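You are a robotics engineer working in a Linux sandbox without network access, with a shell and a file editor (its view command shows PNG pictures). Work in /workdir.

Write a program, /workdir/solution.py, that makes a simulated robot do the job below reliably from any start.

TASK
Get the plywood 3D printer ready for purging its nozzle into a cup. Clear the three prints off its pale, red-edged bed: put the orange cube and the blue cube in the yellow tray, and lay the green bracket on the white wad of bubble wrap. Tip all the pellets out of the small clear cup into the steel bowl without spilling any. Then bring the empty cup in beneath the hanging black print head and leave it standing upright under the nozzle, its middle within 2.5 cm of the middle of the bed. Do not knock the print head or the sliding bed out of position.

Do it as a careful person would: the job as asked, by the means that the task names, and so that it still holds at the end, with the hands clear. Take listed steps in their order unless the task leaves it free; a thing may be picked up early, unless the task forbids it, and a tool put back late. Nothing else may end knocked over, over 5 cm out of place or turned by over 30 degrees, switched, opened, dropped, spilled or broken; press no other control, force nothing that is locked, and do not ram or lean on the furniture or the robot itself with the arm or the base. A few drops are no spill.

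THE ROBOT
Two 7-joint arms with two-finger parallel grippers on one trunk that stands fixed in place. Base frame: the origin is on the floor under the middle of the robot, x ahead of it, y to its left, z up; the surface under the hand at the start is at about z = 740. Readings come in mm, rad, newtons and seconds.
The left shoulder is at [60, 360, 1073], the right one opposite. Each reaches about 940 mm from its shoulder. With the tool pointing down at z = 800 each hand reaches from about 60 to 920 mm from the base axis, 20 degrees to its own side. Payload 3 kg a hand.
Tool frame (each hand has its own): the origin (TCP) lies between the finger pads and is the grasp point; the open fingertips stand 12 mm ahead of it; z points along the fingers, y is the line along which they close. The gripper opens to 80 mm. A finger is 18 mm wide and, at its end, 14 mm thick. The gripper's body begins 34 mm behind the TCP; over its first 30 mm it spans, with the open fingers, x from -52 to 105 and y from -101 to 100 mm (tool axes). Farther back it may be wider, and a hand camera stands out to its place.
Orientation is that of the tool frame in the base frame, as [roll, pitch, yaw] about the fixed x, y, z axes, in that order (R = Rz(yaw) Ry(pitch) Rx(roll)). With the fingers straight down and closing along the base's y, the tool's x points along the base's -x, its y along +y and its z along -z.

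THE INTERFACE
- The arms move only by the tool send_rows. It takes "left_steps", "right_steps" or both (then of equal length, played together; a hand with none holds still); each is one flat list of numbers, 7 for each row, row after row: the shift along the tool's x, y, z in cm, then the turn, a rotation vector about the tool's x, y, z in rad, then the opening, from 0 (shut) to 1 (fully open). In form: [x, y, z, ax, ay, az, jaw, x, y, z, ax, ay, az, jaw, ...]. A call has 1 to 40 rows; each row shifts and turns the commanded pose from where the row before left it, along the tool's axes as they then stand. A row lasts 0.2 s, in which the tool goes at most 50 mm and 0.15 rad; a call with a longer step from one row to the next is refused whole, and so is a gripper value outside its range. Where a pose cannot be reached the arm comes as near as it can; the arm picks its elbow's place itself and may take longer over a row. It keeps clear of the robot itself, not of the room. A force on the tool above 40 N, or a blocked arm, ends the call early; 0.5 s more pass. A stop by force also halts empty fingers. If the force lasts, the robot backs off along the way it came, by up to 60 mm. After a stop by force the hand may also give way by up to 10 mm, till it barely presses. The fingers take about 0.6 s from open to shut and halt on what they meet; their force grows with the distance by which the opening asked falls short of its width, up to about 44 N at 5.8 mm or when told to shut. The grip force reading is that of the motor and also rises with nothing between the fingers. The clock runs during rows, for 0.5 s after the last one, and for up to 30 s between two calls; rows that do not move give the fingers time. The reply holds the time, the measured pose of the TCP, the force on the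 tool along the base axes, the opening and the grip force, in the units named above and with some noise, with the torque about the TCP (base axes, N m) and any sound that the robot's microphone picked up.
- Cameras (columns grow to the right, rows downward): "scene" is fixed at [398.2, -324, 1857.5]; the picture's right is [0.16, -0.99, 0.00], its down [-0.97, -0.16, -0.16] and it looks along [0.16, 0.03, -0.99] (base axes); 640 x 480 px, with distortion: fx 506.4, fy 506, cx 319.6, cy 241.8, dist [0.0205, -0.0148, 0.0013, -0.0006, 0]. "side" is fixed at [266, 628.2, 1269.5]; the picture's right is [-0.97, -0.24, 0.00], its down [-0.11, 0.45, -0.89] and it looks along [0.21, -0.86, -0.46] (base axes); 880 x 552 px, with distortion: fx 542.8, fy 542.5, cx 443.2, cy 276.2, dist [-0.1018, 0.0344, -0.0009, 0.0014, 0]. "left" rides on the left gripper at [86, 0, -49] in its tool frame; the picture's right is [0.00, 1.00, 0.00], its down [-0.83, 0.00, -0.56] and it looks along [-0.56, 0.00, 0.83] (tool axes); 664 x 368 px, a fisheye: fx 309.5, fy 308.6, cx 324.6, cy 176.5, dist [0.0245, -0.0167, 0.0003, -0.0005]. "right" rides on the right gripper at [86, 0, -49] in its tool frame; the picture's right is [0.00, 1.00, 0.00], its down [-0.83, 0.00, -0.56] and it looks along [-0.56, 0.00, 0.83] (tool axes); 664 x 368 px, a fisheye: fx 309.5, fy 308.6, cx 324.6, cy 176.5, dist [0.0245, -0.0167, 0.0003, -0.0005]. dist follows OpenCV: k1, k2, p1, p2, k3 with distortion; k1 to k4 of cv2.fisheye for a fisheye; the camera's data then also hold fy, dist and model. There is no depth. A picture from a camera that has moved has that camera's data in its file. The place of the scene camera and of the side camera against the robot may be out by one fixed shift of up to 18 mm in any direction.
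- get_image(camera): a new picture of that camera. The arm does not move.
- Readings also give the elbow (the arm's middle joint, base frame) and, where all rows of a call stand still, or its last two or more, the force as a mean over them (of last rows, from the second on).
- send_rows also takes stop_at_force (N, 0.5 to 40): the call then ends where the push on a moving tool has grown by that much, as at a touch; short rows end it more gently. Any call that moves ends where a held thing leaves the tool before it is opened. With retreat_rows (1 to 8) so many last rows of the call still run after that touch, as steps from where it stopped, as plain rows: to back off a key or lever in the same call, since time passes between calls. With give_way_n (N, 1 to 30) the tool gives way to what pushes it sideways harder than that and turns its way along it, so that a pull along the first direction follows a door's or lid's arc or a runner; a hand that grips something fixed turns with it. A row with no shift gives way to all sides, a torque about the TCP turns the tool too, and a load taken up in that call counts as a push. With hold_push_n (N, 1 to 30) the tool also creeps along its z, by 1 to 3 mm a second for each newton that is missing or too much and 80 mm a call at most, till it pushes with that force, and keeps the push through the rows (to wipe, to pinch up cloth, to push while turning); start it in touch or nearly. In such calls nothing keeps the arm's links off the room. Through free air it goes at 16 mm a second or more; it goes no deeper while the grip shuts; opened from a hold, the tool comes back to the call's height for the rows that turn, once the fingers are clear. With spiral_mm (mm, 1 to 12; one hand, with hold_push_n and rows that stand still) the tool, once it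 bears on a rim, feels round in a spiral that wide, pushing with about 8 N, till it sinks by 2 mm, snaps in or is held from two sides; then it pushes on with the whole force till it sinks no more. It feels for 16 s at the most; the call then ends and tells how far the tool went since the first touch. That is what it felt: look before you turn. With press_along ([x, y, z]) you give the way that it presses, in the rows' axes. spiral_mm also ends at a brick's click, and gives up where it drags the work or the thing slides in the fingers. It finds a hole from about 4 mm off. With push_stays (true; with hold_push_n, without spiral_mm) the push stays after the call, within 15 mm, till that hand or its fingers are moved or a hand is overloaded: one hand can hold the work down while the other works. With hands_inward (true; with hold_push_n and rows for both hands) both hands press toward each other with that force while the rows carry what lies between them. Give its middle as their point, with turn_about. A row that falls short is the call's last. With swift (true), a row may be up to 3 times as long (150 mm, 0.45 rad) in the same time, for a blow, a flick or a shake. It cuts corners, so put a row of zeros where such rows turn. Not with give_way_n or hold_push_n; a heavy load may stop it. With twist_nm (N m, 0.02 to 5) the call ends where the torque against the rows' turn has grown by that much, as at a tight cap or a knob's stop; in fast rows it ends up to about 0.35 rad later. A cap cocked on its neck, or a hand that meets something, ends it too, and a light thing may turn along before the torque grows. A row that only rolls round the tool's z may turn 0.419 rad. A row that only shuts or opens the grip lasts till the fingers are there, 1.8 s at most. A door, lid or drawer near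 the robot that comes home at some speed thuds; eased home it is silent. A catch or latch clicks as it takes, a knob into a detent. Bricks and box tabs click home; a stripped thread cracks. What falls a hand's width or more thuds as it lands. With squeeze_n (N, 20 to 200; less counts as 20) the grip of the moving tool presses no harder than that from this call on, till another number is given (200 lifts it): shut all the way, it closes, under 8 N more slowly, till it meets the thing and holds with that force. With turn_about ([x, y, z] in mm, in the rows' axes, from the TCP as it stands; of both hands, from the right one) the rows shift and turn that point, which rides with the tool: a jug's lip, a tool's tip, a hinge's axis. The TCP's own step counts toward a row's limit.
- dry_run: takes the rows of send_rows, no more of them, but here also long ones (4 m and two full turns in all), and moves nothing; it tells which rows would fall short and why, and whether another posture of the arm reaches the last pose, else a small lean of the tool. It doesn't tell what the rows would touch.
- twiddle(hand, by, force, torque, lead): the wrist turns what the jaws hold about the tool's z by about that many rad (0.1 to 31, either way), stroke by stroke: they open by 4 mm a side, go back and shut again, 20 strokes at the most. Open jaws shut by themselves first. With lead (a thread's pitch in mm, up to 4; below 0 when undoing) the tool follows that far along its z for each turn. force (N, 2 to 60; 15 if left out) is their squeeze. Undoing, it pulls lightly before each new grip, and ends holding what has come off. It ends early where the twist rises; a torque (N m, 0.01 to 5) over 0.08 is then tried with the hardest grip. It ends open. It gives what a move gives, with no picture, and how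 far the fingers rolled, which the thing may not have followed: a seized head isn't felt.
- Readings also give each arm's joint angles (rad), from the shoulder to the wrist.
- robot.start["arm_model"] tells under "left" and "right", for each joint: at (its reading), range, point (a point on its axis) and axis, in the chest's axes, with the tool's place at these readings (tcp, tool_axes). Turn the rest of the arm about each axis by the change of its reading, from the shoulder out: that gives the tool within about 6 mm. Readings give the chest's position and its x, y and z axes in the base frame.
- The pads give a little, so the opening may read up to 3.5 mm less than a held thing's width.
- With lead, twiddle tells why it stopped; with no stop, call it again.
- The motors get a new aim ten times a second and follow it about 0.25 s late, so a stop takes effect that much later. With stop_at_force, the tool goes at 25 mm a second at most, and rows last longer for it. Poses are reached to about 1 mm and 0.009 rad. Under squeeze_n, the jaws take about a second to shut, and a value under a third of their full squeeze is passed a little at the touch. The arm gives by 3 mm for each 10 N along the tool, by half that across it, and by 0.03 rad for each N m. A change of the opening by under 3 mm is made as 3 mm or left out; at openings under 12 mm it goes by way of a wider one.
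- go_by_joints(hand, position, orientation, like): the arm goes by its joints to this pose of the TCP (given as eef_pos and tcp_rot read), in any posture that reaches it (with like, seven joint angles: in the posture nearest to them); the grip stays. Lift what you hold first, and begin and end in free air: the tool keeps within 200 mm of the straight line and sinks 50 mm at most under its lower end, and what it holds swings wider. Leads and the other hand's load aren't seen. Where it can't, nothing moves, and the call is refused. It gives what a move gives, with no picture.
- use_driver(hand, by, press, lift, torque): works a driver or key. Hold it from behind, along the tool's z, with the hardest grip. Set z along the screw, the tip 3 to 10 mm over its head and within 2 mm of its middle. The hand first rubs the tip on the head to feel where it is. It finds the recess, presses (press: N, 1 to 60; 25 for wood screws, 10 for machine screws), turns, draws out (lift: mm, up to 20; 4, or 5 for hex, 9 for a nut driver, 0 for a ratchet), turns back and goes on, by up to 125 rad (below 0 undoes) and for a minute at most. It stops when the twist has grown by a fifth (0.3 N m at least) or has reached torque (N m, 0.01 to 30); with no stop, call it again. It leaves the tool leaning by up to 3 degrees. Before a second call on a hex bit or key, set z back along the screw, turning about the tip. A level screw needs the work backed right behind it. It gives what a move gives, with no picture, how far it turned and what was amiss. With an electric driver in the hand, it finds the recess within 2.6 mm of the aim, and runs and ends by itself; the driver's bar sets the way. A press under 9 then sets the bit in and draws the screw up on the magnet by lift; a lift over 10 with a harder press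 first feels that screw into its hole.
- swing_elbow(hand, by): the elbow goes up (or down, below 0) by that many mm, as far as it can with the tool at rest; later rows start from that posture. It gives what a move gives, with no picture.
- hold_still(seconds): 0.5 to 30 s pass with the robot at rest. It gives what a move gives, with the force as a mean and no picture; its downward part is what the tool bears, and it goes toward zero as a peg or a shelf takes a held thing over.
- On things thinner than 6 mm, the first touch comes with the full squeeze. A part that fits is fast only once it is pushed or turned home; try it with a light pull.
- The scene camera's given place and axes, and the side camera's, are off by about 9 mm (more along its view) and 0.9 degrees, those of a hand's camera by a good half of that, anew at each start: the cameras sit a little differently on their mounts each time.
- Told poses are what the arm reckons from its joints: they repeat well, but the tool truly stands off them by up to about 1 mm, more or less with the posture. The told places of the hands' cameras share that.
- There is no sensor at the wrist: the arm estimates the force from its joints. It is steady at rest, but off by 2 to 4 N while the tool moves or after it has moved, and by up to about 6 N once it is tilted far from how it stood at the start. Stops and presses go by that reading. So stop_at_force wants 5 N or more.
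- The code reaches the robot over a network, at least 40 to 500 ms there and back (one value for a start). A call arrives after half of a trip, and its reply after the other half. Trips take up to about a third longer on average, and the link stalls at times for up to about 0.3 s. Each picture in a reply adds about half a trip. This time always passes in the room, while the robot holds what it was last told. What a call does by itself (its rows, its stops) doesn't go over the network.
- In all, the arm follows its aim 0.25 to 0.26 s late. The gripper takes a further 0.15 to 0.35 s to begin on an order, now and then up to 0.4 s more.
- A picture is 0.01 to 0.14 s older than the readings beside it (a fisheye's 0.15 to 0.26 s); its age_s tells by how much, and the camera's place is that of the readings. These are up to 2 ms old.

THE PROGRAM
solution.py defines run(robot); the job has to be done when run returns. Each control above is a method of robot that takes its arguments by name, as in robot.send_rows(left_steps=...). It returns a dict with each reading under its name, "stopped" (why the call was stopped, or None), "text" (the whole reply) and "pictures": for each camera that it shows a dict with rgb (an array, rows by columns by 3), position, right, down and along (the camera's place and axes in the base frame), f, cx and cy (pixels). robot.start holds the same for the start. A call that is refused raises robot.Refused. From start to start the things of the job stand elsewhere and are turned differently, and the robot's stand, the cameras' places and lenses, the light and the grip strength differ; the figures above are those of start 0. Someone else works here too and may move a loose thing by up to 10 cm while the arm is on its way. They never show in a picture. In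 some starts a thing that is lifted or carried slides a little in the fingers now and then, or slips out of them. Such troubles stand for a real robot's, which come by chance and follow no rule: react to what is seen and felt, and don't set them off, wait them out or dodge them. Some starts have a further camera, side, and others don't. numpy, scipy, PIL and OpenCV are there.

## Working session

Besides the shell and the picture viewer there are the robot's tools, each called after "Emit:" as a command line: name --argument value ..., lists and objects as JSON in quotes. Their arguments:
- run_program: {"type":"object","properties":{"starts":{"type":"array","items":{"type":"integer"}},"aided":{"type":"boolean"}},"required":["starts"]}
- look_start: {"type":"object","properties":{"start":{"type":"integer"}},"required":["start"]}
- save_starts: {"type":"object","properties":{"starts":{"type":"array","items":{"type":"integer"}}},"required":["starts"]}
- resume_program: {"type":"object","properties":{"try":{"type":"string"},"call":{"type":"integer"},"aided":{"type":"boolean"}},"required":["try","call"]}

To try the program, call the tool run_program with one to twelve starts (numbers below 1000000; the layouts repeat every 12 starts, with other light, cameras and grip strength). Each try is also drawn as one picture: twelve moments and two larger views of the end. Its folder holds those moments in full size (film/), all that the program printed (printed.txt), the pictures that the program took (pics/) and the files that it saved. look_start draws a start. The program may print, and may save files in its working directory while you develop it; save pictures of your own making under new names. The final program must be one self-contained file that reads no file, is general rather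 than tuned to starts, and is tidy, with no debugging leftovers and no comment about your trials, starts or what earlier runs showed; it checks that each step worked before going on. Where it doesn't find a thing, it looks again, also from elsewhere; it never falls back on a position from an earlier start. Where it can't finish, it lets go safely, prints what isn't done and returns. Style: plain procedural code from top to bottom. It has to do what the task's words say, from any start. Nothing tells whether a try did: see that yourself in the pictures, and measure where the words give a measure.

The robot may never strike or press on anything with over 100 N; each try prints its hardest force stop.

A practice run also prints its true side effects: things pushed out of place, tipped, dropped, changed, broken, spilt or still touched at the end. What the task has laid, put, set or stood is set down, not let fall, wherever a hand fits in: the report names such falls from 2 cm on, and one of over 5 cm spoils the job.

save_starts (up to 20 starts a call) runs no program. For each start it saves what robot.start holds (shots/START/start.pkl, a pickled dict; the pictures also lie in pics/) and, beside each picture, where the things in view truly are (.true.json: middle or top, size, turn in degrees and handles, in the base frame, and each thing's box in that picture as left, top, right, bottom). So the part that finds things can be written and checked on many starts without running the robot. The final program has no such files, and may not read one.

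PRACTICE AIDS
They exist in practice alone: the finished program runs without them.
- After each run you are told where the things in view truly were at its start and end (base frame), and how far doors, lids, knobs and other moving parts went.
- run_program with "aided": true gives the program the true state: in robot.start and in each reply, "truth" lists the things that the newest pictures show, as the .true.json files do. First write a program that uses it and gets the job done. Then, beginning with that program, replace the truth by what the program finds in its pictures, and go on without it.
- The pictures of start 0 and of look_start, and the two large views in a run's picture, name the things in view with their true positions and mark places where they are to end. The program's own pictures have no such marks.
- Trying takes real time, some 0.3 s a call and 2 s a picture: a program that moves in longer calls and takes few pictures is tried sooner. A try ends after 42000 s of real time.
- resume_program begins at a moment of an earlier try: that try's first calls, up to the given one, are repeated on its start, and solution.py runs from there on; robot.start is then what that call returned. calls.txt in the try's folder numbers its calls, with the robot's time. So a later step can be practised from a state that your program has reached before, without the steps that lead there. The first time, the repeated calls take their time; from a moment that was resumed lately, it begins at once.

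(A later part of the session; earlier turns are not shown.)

Emit:
resume_program --try "014_start42" --call 159 --aided true

```text
start 42: the program ran to its end; ended at 2401 s after 1131 calls; force stops 1, the hardest at 40 N; side effects: pellet cup tipped; pressed on bike desk with the arm or base; picture: runs/019_start42/film.png
truly, at the start (base frame, mm): test cube middle [778.0, -332.0, 827.0], turned -82.0 degrees; kitting tray floor top [418.0, 185.0, 743.0], turned -26.0 degrees; test cube middle [663.0, -460.0, 827.0], turned 52.0 degrees; printed bracket middle [667.0, -340.0, 832.0], turned -167.0 degrees; wad of bubble wrap middle [337.0, -434.0, 775.0], turned -98.0 degrees; pellet cup middle [331.0, -115.0, 780.0], turned -53.0 degrees; sorting bowl middle [470.0, -10.0, 763.0], turned -90.0 degrees; plywood printer bed middle [745.0, -405.0, 804.0], slid to 60.0 (shut -60.0, open 60.0); bike load selector dial middle [236.0, -541.0, 1100.0], turned to 0.0 degrees (shut 0.0, open 120.0); bike desk middle [128.0, -700.0, 1136.0], slid to -0.0 (shut 0.0, open 100.0); plywood printer power switch middle [789.0, -233.0, 1034.0], turned to -0.0 degrees (shut 0.0, open 50.0); plywood printer print head middle [726.0, -405.0, 1132.0], slid to 0.0 (shut -120.0, open 120.0); filament feed tube middle [536.0, -729.0, 1250.0]; small carton middle [471.0, -312.0, 782.0], turned -90.0 degrees; packed sleeping bag middle [885.0, 50.0, 1103.0], turned -90.0 degrees; kitting tray middle [418.0, 185.0, 755.0], turned -26.0 degrees
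truly, at the end (base frame, mm): test cube middle [420.0, 185.0, 759.0], turned 59.0 degrees; kitting tray floor top [418.0, 185.0, 743.0], turned -26.0 degrees; test cube middle [465.0, 159.0, 759.0], turned -38.0 degrees; printed bracket middle [345.0, -429.0, 828.0], turned 103.0 degrees; wad of bubble wrap middle [337.0, -434.0, 775.0], turned -98.0 degrees; pellet cup middle [672.0, -404.0, 852.0], turned -121.0 degrees; sorting bowl middle [470.0, -10.0, 763.0], turned -90.0 degrees; plywood printer bed middle [746.0, -405.0, 804.0], slid to 59.4 (shut -60.0, open 60.0); small carton middle [471.0, -312.0, 782.0], turned -90.0 degrees; plywood printer print head middle [726.0, -405.0, 1132.0], slid to 0.0 (shut -120.0, open 120.0); plywood printer gantry middle [759.0, -410.0, 1130.0], slid to 240.0 (shut 0.0, open 250.0)
truly, parts that move: plywood printer bed slides from -60 (shut) to 60 (open) mm: 60 at the start, 59.4 to 60 on the way, 59.4 at the end; bike load selector dial turns from 0 (shut) to 120 (open) degrees: 0 at the start, 0 to 0 on the way, 0 at the end; bike desk slides from 0 (shut) to 100 (open) mm: -0 at the start, -0 to -0 on the way, -0 at the end; plywood printer power switch turns from 0 (shut) to 50 (open) degrees: -0 at the start, -0 to -0 on the way, -0 at the end; plywood printer print head slides from -120 (shut) to 120 (open) mm: 0 at the start, 0 to 0 on the way, 0 at the end; plywood printer gantry slides from 0 (shut) to 250 (open) mm: 240 at the start, 240 to 240 on the way, 240 at the end; plywood printer home button slides from 0 (shut) to 3 (open) mm: -0 at the start, -0 to -0 on the way, -0 at the end; bike desk clamp knob turns from 0 (shut) to 180 (open) degrees: 180 at the start, 180 to 180 on the way, 180 at the end
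_by_joints None [588.9, -248.3, 900.2] [0.2, 0.0, 1.8] 80.2 {'hardest press of base, trunk or arm so far': '119 N'}
2356.4 #1109 go_by_joints None [652.4, -445.4, 918.2] [0.8, 2.1, 0.4] 80.2 {'hardest press of base, trunk or arm so far': '119 N'}
2358.3 #1110 hold_still None [652.3, -445.1, 918.6] [0.8, 2.3, 0.5] 80.2 {'hardest press of base, trunk or arm so far': '119 N'}
2359.6 #1112 go_by_joints None [548.8, -332.5, 932.3] [0.8, 0.5, 2.6] 80.2 {'hardest press of base, trunk or arm so far': '119 N'}
2362.8 #1113 go_by_joints None [426.5, -382.2, 970.6] [-1.3, -0.9, 1.6] 80.2 {'hardest press of base, trunk or arm so far': '119 N'}
2365.4 #1114 hold_still None [426.5, -382.2, 970.7] [-1.3, -0.9, 1.6] 80.2 {'hardest press of base, trunk or arm so far': '119 N'}
2366.6 #1116 go_by_joints None [510.6, -317.2, 937.8] [1.4, -0.2, 0.2] 80.2 {'hardest press of base, trunk or arm so far': '119 N'}
2374.0 #1117 go_by_joints None [549.0, -279.2, 904.1] [0.4, -1.2, 0.5] 80.2 {'hardest press of base, trunk or arm so far': '119 N'}
2375.3 #1118 hold_still None [549.0, -279.7, 904.2] [0.6, -1.3, 0.5] 80.2 {'hardest press of base, trunk or arm so far': '119 N'}
2376.5 #1120 go_by_joints None [568.5, -363.0, 1039.5] [1.3, -0.8, -0.6] 80.2 {'hardest press of base, trunk or arm so far': '119 N'}
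2380.2 #1121 go_by_joints None [520.9, -428.4, 953.4] [0.9, -0.3, 2.6] 80.2 {'hardest press of base, trunk or arm so far': '119 N'}
2381.6 #1122 hold_still None [520.4, -428.3, 953.5] [-0.4, -0.3, 2.5] 80.2 {'hardest press of base, trunk or arm so far': '119 N'}
2382.8 #1124 go_by_joints None [584.3, -289.7, 1018.4] [1.0, -1.7, 1.6] 80.2 {'hardest press of base, trunk or arm so far': '119 N'}
2389.8 #1125 go_by_joints None [638.9, -197.0, 878.5] [0.3, -0.6, 0.7] 80.2 {'hardest press of base, trunk or arm so far': '119 N'}
2391.3 #1126 hold_still None [638.7, -197.9, 879.0] [0.9, -1.3, 0.8] 80.2 {'hardest press of base, trunk or arm so far': '119 N'}
      #1127 saw cup [-99. 106. 812.] 47  fit 0.68/0.44 err [-26. 104.   0.] -0
Standing the cup: the arm has no room there.
2392.5 #1128 go_by_joints None [553.3, -137.9, 1013.3] [0.5, -1.3, 1.7] 80.2 {'hardest press of base, trunk or arm so far': '119 N'}
2397.7 #1129 go_by_joints None [462.3, -146.1, 1061.9] [-0.6, 0.8, 1.3] 80.2 {'hardest press of base, trunk or arm so far': '119 N'}
2399.1 #1130 hold_still None [462.9, -146.2, 1061.9] [-0.5, 0.1, 1.9] 80.2 {'hardest press of base, trunk or arm so far': '119 N'}
Not done: cup
cpu 695
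```

```bash
cd /workdir && ls && ls runs | tail -20
```

```text
arm.py
build.py
c1.py
core.py
data.py
e2.py
ed.py
g1.py
g2.py
geo.py
k1.py
k2.py
k3.py
kin.py
m2.py
mock.py
mont.py
ov.py
pics
refine.py
runs
shots
solution.py
src
src_v10
src_v11
src_v9
start0
t1.py
t2.py
t3.py
t4.py
t5.py
tmp
tr.py
v1.py
v2.py
v3.py
v4.py
v5.py
v6.py
v7.py
v8.py
v9.py
w1.py
w2.py
w3.py
z1.py
z2.py
z3.py
014_start44
014_start45
014_start46
014_start47
015_start108
015_start109
015_start110
015_start111
015_start112
015_start113
015_start114
015_start115
015_start116
015_start117
015_start118
015_start119
016_start42
017_start42
018_start42
019_start42
```

```bash
cd /workdir && wc -l src/*.py && cat src/a_head.py src/b_motion.py
```

```text
  105 src/a_head.py
  322 src/b_motion.py
  287 src/c_vision.py
  434 src/d_job.py
   14 src/dev_aided.py
   17 src/dev_drop.py
   91 src/dev_log.py
   23 src/dev_tip.py
 1293 total
"""Clear the printer's bed, empty the pellet cup into the bowl and stand the cup under the nozzle.

The right arm does the work and finds the things with its hand camera; the left arm waits aside.
Lengths are in mm, joint angles in rad and all other angles in degrees.
A step that goes wrong raises RuntimeError, and is then tried again from a fresh look.
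"""
import cv2
import numpy as np
from scipy.optimize import least_squares
from scipy.spatial.transform import Rotation

TABLE, BED = 740.0, 812.0
TABLE_FRONT = -480.0
UP = np.array([0.0, 0.0, 1.0])
CAMERA = np.array([86.0, 0.0, -49.0])
LOWEST = 19.0  # the least height of the TCP at which the fingertips keep off the sliding bed
PRINTS = {"orange cube": "tray", "blue cube": "tray", "bracket": "wad"}
SIZE = {"orange cube": (30, 30, 30), "blue cube": (30, 30, 30), "bracket": (30, 44, 40), "cup": (64, 64, 80),
        "bowl": (120, 120, 46), "tray": (200, 140, 30), "wad": (230, 130, 70)}
# What shows of each thing, as level sections: length, width, radius of the corners and height.
SECTIONS = {"orange cube": [(30, 30, 0, 0), (30, 30, 0, 30)], "blue cube": [(30, 30, 0, 0), (30, 30, 0, 30)],
            "cup": [(58, 58, 29, 0), (63.4, 63.4, 31.7, 80)], "bowl": [(120, 120, 60, 45), (120, 120, 60, 46)],
            "tray": [(196, 136, 10, 0), (201, 141, 12, 30)], "bed": [(270, 270, 0, -3), (270, 270, 0, 0)],
            "wad": [(176, 94, 41, 3), (229, 123, 57, 36), (176, 88, 40, 65)]}
BRACKET_SIDE = [(0, 0), (44, 0), (44, 40), (39.5, 40), (39.4, 35), (11, 4.6), (0, 4.5)]
FLOOR = {"tray": 3, "wad": 67}  # the height at which they carry a print
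SYMMETRY = {"orange cube": 90, "blue cube": 90, "bracket": 360, "cup": 1, "bowl": 1, "tray": 180, "wad": 180}
# The course of a pour: the cup's tilt, how high its lip is over the bowl's rim, and how far beside the bowl's middle.
POUR = [(42, 95, 135), (49, 77, 68), (55, 58, 0), (75, 30, 0), (90, 17, 0),
        (102, 15, 0), (115, 15, 0), (127, 18, 0), (138, 36, 0)]

# What stands round the printer, measured from the middle of its bed: x, y and z from and to, and the turn.
SURROUNDINGS = [
    (-42, 4, -26, 26, 1096, 1172, 0),         # print head
    (-28, -14, -7, 7, 1074, 1100, 0),         # nozzle
    (2, 26, -200, 190, 1118, 1142, 0),        # gantry bar
    (35, 280, 145, 215, 740, 1280, 0),        # left side of the frame
    (35, 280, -215, -145, 740, 1280, 0),      # right side of the frame
    (15, 45, 185, 250, 740, 1450, 0),         # left rods
    (15, 45, -250, -185, 740, 1290, 0),       # right rods
    (2, 46, 208, 254, 740, 838, 0),           # left motor
    (2, 46, -254, -208, 740, 838, 0),         # right motor
    (42, 150, -215, 215, 1195, 1380, 0),      # top beam
    (90, 160, 60, 160, 960, 1110, 0),         # wires, lower part
    (30, 160, -30, 130, 1100, 1210, 0),       # wires, upper part
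    (-158, -142, -170, 170, 740, 790, 0),     # front board
    (-268, -152, -206, -130, 740, 878, -20),  # ear muffs
    (-352, -266, -216, -130, 740, 764, 0),    # tape roll
    (-309, -239, 28, 158, 740, 825, 0),       # small carton
    (-90, 360, 308, 640, 740, 1250, 0),       # big carton and sleeping bag
    (-900, -350, -673, -73, 1138, 1174, -5),  # bike desk
    (-685, -355, -530, -130, 980, 1140, -5),  # its console
    (-260, 300, -900, -305, 740, 1250, 0),    # enclosure
]

# The hand as balls in the tool frame: x, y, z, radius and the room to leave round it.
HAND = ([(0, y, -54, 22, 22) for y in np.linspace(-82, 82, 9)]
        + [(0, y, z, r, 25) for y in (-72, -36, 0, 36, 72) for z, r in ((-78, 31), (-105, 33))]
        + [(0, y, -130, 26, 25) for y in (-65, 65)]
        + [(0, 0, z, 48, 28) for z in (-120, -155, -190, -225)]
        + [(26 * np.cos(a), 26 * np.sin(a), -269, 22, 28) for a in np.arange(6) * np.pi / 3]
        + [(-41, y, z, 16, 18) for y in (-12, 12) for z in (-54, -70)]
        + [(95, 0, -61, 21, 22), (68, 0, -74, 12, 22), (45, 0, -82, 12, 22)])

RANDOM = np.random.default_rng(0)


def over(value, limit):
    """How far value lies above limit, or 0."""
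    return np.maximum(value - limit, 0)


def wrap(angle, period):
    return (angle + period / 2) % period - period / 2


def attitude(heading, pitch=0.0, lean=0.0):
    """Tool axes, fingers down: the camera's side faces heading, and pitch raises that side."""
    angles = np.stack(np.broadcast_arrays(heading, np.negative(pitch), np.add(lean, 180.0)), -1)
    return Rotation.from_euler("ZYX", angles, degrees=True).as_matrix()


def level(turn, x, y=0.0):
    """The horizontal vector (x, y), turned about the vertical."""
    c, s = np.cos(np.radians(turn)), np.sin(np.radians(turn))
    return np.stack(np.broadcast_arrays(c * x - s * y, s * x + c * y, 0.0), -1)


def from_bed(job, x, y=0.0):
    """The point, as high as the bed, that lies x behind its middle and y to the left."""
    return job["bed"]["at"] + level(job["bed"]["turn"], x, y)


def evolve(score, pool, spread, rounds, brood=100, enough=-np.inf):
    """Improve the rows of pool by random steps; give the row that score finds cheapest, and its cost."""
    cost = score(pool)
    for _ in range(rounds):
        if cost.min() < enough:
            break
        best = np.argsort(cost)[:brood // 8]
        steps = RANDOM.normal(size=(brood, pool.shape[1])) * RANDOM.uniform(0.2, 1, (brood, 1)) ** 2
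        young = pool[RANDOM.choice(best, brood)] + steps * spread
        cost = np.r_[cost[best], score(young)]
        pool = np.r_[pool[best], young]
    return pool[cost.argmin()], cost.min()
# ---------------------------------------------------------------- the arm and the room round it

def arm_model(start, hand):
    """Joint axes and tool of an arm in the base frame, and its links as balls (link, middle, radius, room)."""
    model, chest = start["arm_model"][hand], np.array(start["chest position"])
    point, axis = np.array(model["point"]) + chest, np.array(model["axis"], float)
    axis /= np.linalg.norm(axis, axis=1, keepdims=True)
    fore = axis[4] * np.sign(axis[4] @ (point[4] - point[3]))
    balls = [(2, point[1] + (point[2] - point[1]) * part, 62, 55) for part in (0.65, 0.85)]
    balls += [(3, point[3] + axis[3] * side, 57, 60) for side in (-62, 0, 62)]
    balls += [(4, point[4] - fore * back, 60, 50) for back in (330, 280, 230)]
    balls += [(4, point[4] - fore * back + axis[5] * side, radius, 36) for back, side, radius in
              ((180, 35, 52), (135, 72, 40), (90, 88, 36), (50, 92, 38), (0, 82, 50), (0, 40, 54), (0, 0, 54))]
    link, middle, radius, room = map(np.array, zip(*balls))
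    low, high = np.array(model["range"], float).T
    high[5] = min(high[5], 2.4)  # further than this the hand folds back against the forearm
    return dict(point=point, axis=axis, at=np.array(model["at"]), low=low, high=high,
                axes=Rotation.from_matrix(np.transpose(model["tool_axes"])).as_matrix(),
                tcp=np.array(model["tcp"]) + chest, link=link, middle=middle, radius=radius, room=room)


def forward(arm, q):
    """For rows of joint angles: the TCP, the tool's axes, and how each link is turned and shifted."""
    turn, shift, turns, shifts = np.eye(3), 0.0, [], []
    for point, axis, angle in zip(arm["point"], arm["axis"], (q - arm["at"]).T[:, :, None, None]):
        cross = np.cross(np.eye(3), axis)
        step = np.eye(3) + np.sin(angle) * cross + (1 - np.cos(angle)) * (cross @ cross)
        shift = shift + (turn @ (point - step @ point)[..., None])[..., 0]
        turn = turn @ step
        turns.append(turn)
        shifts.append(shift)
    return turn @ arm["tcp"] + shift, turn @ arm["axes"], np.stack(turns, 1), np.stack(shifts, 1)


def jacobian(arm, q):
    """The TCP, the tool's axes, and their change with the joints (in m and rad)."""
    tcp, axes, turns, shifts = forward(arm, q)
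    axis = np.einsum("nkij,kj->nki", turns, arm["axis"])
    point = np.einsum("nkij,kj->nki", turns, arm["point"]) + shifts
    return tcp, axes, np.concatenate([np.cross(axis, tcp[:, None] - point) / 1000, axis], 2)


def inverse(arm, q, tcp, axes, steps):
    """Joint angles near q that give these tool poses, and what was still amiss before the last step."""
    for _ in range(steps):
        tcp_now, axes_now, change = jacobian(arm, q)
        twist = Rotation.from_matrix(axes @ axes_now.transpose(0, 2, 1)).as_rotvec()
        miss = np.concatenate([(tcp - tcp_now) / 1000, twist], 1)
        damped = change.transpose(0, 2, 1) @ change + 1e-5 * np.eye(6)
        step = (change @ np.linalg.solve(damped, miss[..., None]))[..., 0]
        step /= np.maximum(np.abs(step).max(1, keepdims=True) / 0.6, 1)
        q = np.clip(q + step, arm["low"] + 0.08, arm["high"] - 0.08)
    return q, np.linalg.norm(miss, axis=1)


def strain(arm, q):
    """A cost for postures near a joint's limit or near a singularity."""
    change = jacobian(arm, q)[2]
    agility = np.sqrt(np.abs(np.linalg.eigvalsh(change.transpose(0, 2, 1) @ change)[:, 0]))
    spare = np.minimum(q - arm["low"], arm["high"] - q).min(1)
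    return over(1, spare / 0.35) ** 2 + over(1, agility / 0.11) ** 2


def furniture(job):
    """The bed and what is round it as upright boxes: middle, size, turn, radius of the corners, and need for room."""
    middle, turn = job["bed"]["at"] * (1, 1, 0), job["bed"]["turn"]
    boxes = [(*middle[:2], BED - 36, 280, 280, 72, turn, 0, 0.35)]
    for x0, x1, y0, y1, z0, z1, own in SURROUNDINGS:
        at = middle + level(turn, (x0 + x1) / 2, (y0 + y1) / 2) + UP * (z0 + z1) / 2
        boxes.append((*at, x1 - x0, y1 - y0, z1 - z0, turn + own, 0, 1))
    return boxes


def obstacles(job, without=None):
    """All that the arm has to keep off, as such boxes."""
    boxes = [(0, 0, TABLE - 200, 4000, 4000, 400, 0, 0, 0.35),  # table
             (100, 480, 1400, 760, 380, 500, 0, 0, 1)]          # left arm
    for y in (-360, 360):  # the arms' pedestals and shoulders
        boxes += [(60, y, 880, 160, 160, 280, 0, 80, 0.6), (60, y, 1073, 220, 220, 120, 0, 110, 0.4)]
    boxes += furniture(job)
    for name, thing in job["things"].items():
        if name in (without, job["held"]):
            continue
        (length, width, height), own = thing["size"], thing["turn"]
        at = thing["at"] + UP * height / 2
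        if name == "tray":
            for side in (-0.5, 0.5):
                boxes.append((*at + level(own, side * (length - 6)), 6, width, height, own, 0, 0.6))
                boxes.append((*at + level(own, 0, side * (width - 6)), length, 6, height, own, 0, 0.6))
        else:
            roundness = {"cup": 1, "bowl": 1, "wad": 0.7}.get(name, 0)
            boxes.append((*at, length, width, height, own, min(length, width) / 2 * roundness, 0.6))
    return np.array(boxes, np.float32)


def gap(box, x, y, z):
    """The distance of points from a box; inside it is below 0."""
    c, s = np.cos(np.radians(box[6])), np.sin(np.radians(box[6]))
    x, y, z = x - box[0], y - box[1], np.abs(z - box[2]) - box[5] / 2
    x, y = np.abs(c * x + s * y) - (box[3] / 2 - box[7]), np.abs(c * y - s * x) - (box[4] / 2 - box[7])
    flat = np.sqrt(over(x, 0) ** 2 + over(y, 0) ** 2) + np.minimum(np.maximum(x, y), 0) - box[7]
    return np.sqrt(over(flat, 0) ** 2 + over(z, 0) ** 2) + np.minimum(np.maximum(flat, z), 0)


def free_space(boxes, points, floor):
    """How far points are from everything that stands up above the height floor."""
    return np.min([gap(box, *points.T) for box in boxes if box[2] + box[5] / 2 > floor + 6], 0)


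def finger_balls(opening):
    return [(0, side * (opening / 2 + out), z, radius, 11)
            for side in (-1, 1) for out, z, radius in ((7, 2, 11), (11, -12, 13), (14, -26, 14))]


def crowding(arm, q, boxes, opening, load=()):
    """For rows of joint angles, the least share of its wanted room that any part has; at 0 it touches."""
    hand = np.array(HAND + finger_balls(opening) + list(load))
    tcp, axes, turns, shifts = forward(arm, q)
    links = np.einsum("nkij,kj->nik", turns[:, arm["link"]], arm["middle"]) + shifts[:, arm["link"]].transpose(0, 2, 1)
    balls = np.concatenate([links, axes @ hand[:, :3].T + tcp[..., None]], 2)
    x, y, z = np.ascontiguousarray(balls.transpose(1, 0, 2), np.float32)
    radius, room = np.float32([np.r_[arm["radius"], hand[:, 3]], np.r_[arm["room"], hand[:, 4]]])
    return (np.min([(gap(box, x, y, z) - radius) / box[8] for box in boxes], 0) / room).min(1)


def load_balls(job):
    """The held thing as balls in the tool frame."""
    if job["held"] is None:
        return []
    if job["held"] == "cup":
        return [(*job["foot"] + job["upward"] * z, radius, 18) for z, radius in ((18, 32), (40, 34), (62, 37))]
    size = job["things"][job["held"]]["size"]
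    return [(*job["foot"] + job["upward"] * size[2] / 2, np.linalg.norm(size) / 2, 14)]


def choose_posture(job, poses, ranges, boxes, opening, load=(), tries=500):
    """Search the settings, within ranges, and the elbow for the roomiest way to take a row of tool poses.

    poses(*settings) gives the poses, as (TCP, axes), and a cost for the settings themselves.
    The joint angles for each of the best poses come back.
    """
    arm, now = job["arm"], joints(job)
    low, high = np.array(ranges, float).T

    def solve(rows, steps):
        rows[:, 7:] = np.clip(rows[:, 7:], low, high)
        stops, cost = poses(*rows[:, 7:].T)
        chain, q, miss = [], rows[:, :7], 0.0
        for tcp, axes in stops:
            q, left = inverse(arm, q, tcp, axes, 3 if chain else steps)
            chain.append(q)
            miss = np.maximum(miss, left)
        rows[:, :7] = chain[0]
        q = np.concatenate(chain)
        room = crowding(arm, q, boxes, opening, load).reshape(len(chain), -1).min(0) - 200 * over(miss, 0.002)
        cost = cost + 2 * over(1, room) ** 2 + 0.1 * over(1, room / 2) ** 2 + 10 * over(0.2, room)
        cost += strain(arm, q).reshape(len(chain), -1).max(0)
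        cost += 0.004 * ((chain[-1] - now) ** 2 @ (1, 2, 1, 2, 1, 1, 0.2))
        return cost, room, q

    for count, rounds, twist in ((tries, 6, 0.6), (4 * tries, 20, 1.6)):
        settings = RANDOM.uniform(low, high, (count, len(low)))
        tcp, axes = poses(*settings.T)[0][0]
        bearing = np.arctan2(*(tcp - arm["point"][0]).T[1::-1])
        elbow, wrist, one = RANDOM.normal(0.2, 0.8, count), RANDOM.normal(0, twist, count), np.ones(count)
        roll = wrap(bearing - np.arctan2(-axes[:, 1, 0], -axes[:, 0, 0]) - wrist + 0.8, 2 * np.pi) - 0.8
        pool = np.c_[bearing + elbow, 0.3 + 0.4 * abs(elbow), -elbow, 2.1 * one, wrist, 0.7 * one, roll, settings]
        pool[:, :7] = inverse(arm, pool[:, :7], tcp, axes, 5)[0]
        spread = np.r_[0.3 * np.ones(7), np.minimum((high - low) / 3, 25)]
        best, cost = evolve(lambda rows: solve(rows, 5)[0], pool, spread, rounds, brood=count // 5, enough=0.04)
        _, room, q = solve(best[None], 3)
        if cost < 0.6:
            break
    if room[0] < 0.1:
        raise RuntimeError("the arm has no room there")
    job["last settings"] = best[7:]  # DEV
    return q


def plan_way(job, goal):
    """Joint angles to pass through, so that straight moves between them lead clear of everything to goal."""
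    arm, start, boxes, load = job["arm"], joints(job), obstacles(job), load_balls(job)
    lever = np.array([0.5, 0.6, 0.4, 0.5, 0.25, 0.25, 0.1])

    def judge(vias, samples=30):
        count = len(vias)
        vias[:] = np.clip(vias.reshape(count, -1, 7), arm["low"] + 0.15, arm["high"] - 0.15).reshape(count, -1)
        knots = np.c_[np.tile(start, (count, 1)), vias, np.tile(goal, (count, 1))].reshape(count, -1, 7)
        legs = np.diff(knots, axis=1)
        length = np.linalg.norm(legs * lever, axis=2)[:, None] + 1e-6
        along = np.linspace(0, 1, samples)[1:-1, None] * length.sum(2, keepdims=True)
        q = np.concatenate([knots[:, 1:-1], start + np.clip((along - length.cumsum(2)) / length + 1, 0, 1) @ legs], 1)
        room = crowding(arm, q.reshape(-1, 7), boxes, job["width"], load).reshape(count, -1)
        risk = carrying_risk(job, *forward(arm, q.reshape(-1, 7))[:2]).reshape(count, -1)
        cost = 3 * over(wanted, room.min(1)) ** 2 + (over(1, room / 2.5) ** 2).mean(1)
        cost += risk.mean(1) + 0.2 * risk.max(1)
        cost += 0.3 * strain(arm, knots.reshape(-1, 7)).reshape(count, -1)[:, 1:-1].sum(1)
        return cost + 0.25 * (length.sum((1, 2)) - np.linalg.norm((goal - start) * lever)), room.min(1), risk.max(1)

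    def drawn_back(q, count):
        tcp, axes = forward(arm, q[None])[:2]
        open_air = job["bed"]["at"] + RANDOM.normal((-230, 160, 160), (50, 90, 60), (count, 3))
        upright = Rotation.from_rotvec(np.cross(axes[0, :, 2], -UP) * RANDOM.uniform(0, 1.2, (count, 1))).as_matrix()
        tcp = tcp + (open_air - tcp) * RANDOM.uniform(0, 1, (count, 3))
        return inverse(arm, q + (start + goal - 2 * q) * RANDOM.uniform(0, 0.3, (count, 1)), tcp, upright @ axes, 4)[0]

    wanted = min(crowding(arm, np.array([start, goal]), boxes, job["width"], load).min(), 1.3)
    vias = np.zeros(0)
    cost = judge(vias[None])[0][0]
    for number, rounds, content in ((1, 6, 0.12), (2, 12, 0.3), (3, 30, 0.8)):
        if cost < content:
            break
        first, last = drawn_back(start, 60 * number), drawn_back(goal, 60 * number)
        between = (first + last) / 2
        pool = (np.r_[first, between, last], np.c_[first, last], np.c_[first, between, last])[number - 1]
        better, less = evolve(lambda rows: judge(rows)[0], pool, np.tile(0.1 / lever, number), rounds, 50, 0.12)
        if less < cost:
            vias, cost = better, less
    _, room, risk = judge(vias[None], 150)
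    if room[0] < min(0.1, wanted - 0.1) or risk[0] > 5:
        raise RuntimeError("the arm finds no clear way")
    return [*vias.reshape(-1, 7), goal]


def carrying_risk(job, tcp, axes):
    """A cost for passing as low as loose things stand, and for a load that is high, aslant or over no safe ground."""
    risk = 0.5 * np.minimum(over(870, tcp[:, 2]) / 40, 1)
    if job["held"] is None:
        return risk
    risk += 0.3 * np.minimum(over(tcp[:, 2], 915) / 100, 2) ** 2
    risk += np.minimum(over(job["bed"]["at"][0] + TABLE_FRONT + 50, tcp[:, 0]) / 80, 1)
    # What falls beside the bed or between the furniture may come to lie out of the fingers' reach.
    boxes, ground = furniture(job), tcp * (1, 1, 0) + UP * (TABLE + 36)
    risk += 0.6 * np.clip(np.minimum(gap(boxes[0], *ground.T) + 36, 60 - free_space(boxes, ground, TABLE)) / 30, 0, 1)
    if job["held"] == "cup":
        tilt = np.degrees(np.arccos(np.clip(axes[:, 2] @ job["upward"], -1, 1)))
        return risk + (over(tilt, 100 if job["emptied"] else 75 if job["poured"] else 50) / 6) ** 2
    for name in {"cup", "bowl"} & set(job["things"]):
        beside = np.linalg.norm((tcp - job["things"][name]["at"])[:, :2], axis=1)
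        risk += 0.5 * over(1, beside / (SIZE[name][0] / 2 + 50))
    return risk


# ---------------------------------------------------------------- moving

def joints(job):
    return np.array(job["reply"]["right_joint angles"])


def tool(job):
    """The right hand's TCP and axes."""
    reply = job["reply"]
    return np.array(reply["right_eef_pos"]), Rotation.from_euler("xyz", reply["right_tcp_rot"]).as_matrix()


def command(job, control, **arguments):
    """Make a move and keep its readings. Tell why it was stopped, if it was; raise if the load is gone."""
    try:
        job["reply"] = getattr(job["robot"], control)(**arguments)
    except job["robot"].Refused as refusal:
        raise RuntimeError(f"a move was refused ({refusal})")
    job["width"], stopped = job["reply"]["right_gripper_width"], job["reply"]["stopped"]
    if job["held"] and (job["width"] < 0.4 * job["held width"] or "left the tool" in str(stopped)):
        name, job["held"], below = job["held"], None, tool(job)[0][:2]
        job["things"][name].update(at=np.r_[below, resting_height(job, name, *below[:, None])], views=[])
        job["slipped"].add(name)
        raise RuntimeError(f"the {name} slipped out of the fingers")
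    return stopped


def swing(job, goal):
    """Go straight by the joints, in moves so short that the tool goes evenly and a load gathers no speed."""
    tcp, axes = forward(job["arm"], np.linspace(joints(job), goal, 9))[:2]
    course = np.c_[tcp, axes[:, 2]]
    uneven = (np.abs(course - np.linspace(course[0], course[-1], 9)) > (100, 100, 40, 0.05, 0.05, 0.05)).any()
    if uneven or job["held"] and np.linalg.norm(tcp[-1] - tcp[0]) > 140:
        swing(job, (joints(job) + goal) / 2)
        return swing(job, goal)
    stopped = command(job, "go_by_joints", hand="right", position=tcp[-1].tolist(),
                      orientation=Rotation.from_matrix(axes[-1]).as_euler("xyz").tolist(), like=goal.tolist())
    if stopped:
        raise RuntimeError(f"the arm was stopped ({stopped})")


def travel(job, goal):
    for q in plan_way(job, goal):
        swing(job, q)


def jaw(job):
    return 0.0 if job["held"] else job["opening"] / 80


def slide(job, target, step=15.0, **guard):
    """Shift the tool in a straight line. Tell why it was stopped, if it was."""
    tcp, axes = tool(job)
    rows = min(int(np.linalg.norm(target - tcp) / step) + 1, 40)
    row = [*((target - tcp) @ axes / rows / 10).tolist(), 0.0, 0.0, 0.0, jaw(job)]
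    return command(job, "send_rows", right_steps=row * rows, **guard)


def set_fingers(job, opening, **squeeze):
    job["opening"] = float(opening)
    if abs(job["width"] - opening) > 3:
        command(job, "send_rows", right_steps=[0.0, 0.0, 0.0, 0.0, 0.0, 0.0, jaw(job)] * 3, **squeeze)


def make_room(job):
    """Park the left arm at its own side, and bring the right hand out over the table."""
    left, at = arm_model(job["reply"], "left"), np.array(job["reply"]["left_eef_pos"])
    q = np.array([job["reply"]["left_joint angles"]])
    for target, heading in (((min(at[0], 400), at[1] + 30, max(at[2], 1080)), 180), ((340, 440, 1220), 120)):
        for part in np.linspace(0.1, 1, 10):
            q = inverse(left, q, at + (target - at) * part, attitude(180 + (heading - 180) * part), 3)[0]
        at = np.array(target, float)
        if command(job, "go_by_joints", hand="left", position=at.tolist(), like=q[0].tolist(),
                   orientation=Rotation.from_matrix(attitude(heading)).as_euler("xyz").tolist()):
            raise RuntimeError("the left arm was stopped on its way aside")
    tcp = tool(job)[0]
    inward = over(-300, tcp[1])
    slide(job, np.array([np.clip(tcp[0] + inward / 4, 410, max(tcp[0], 510)), tcp[1] + inward, tcp[2]]), 25)
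    swing(job, inverse(job["arm"], joints(job)[None], np.array([420, -260, 1120]), attitude(180), 8)[0][0])
```

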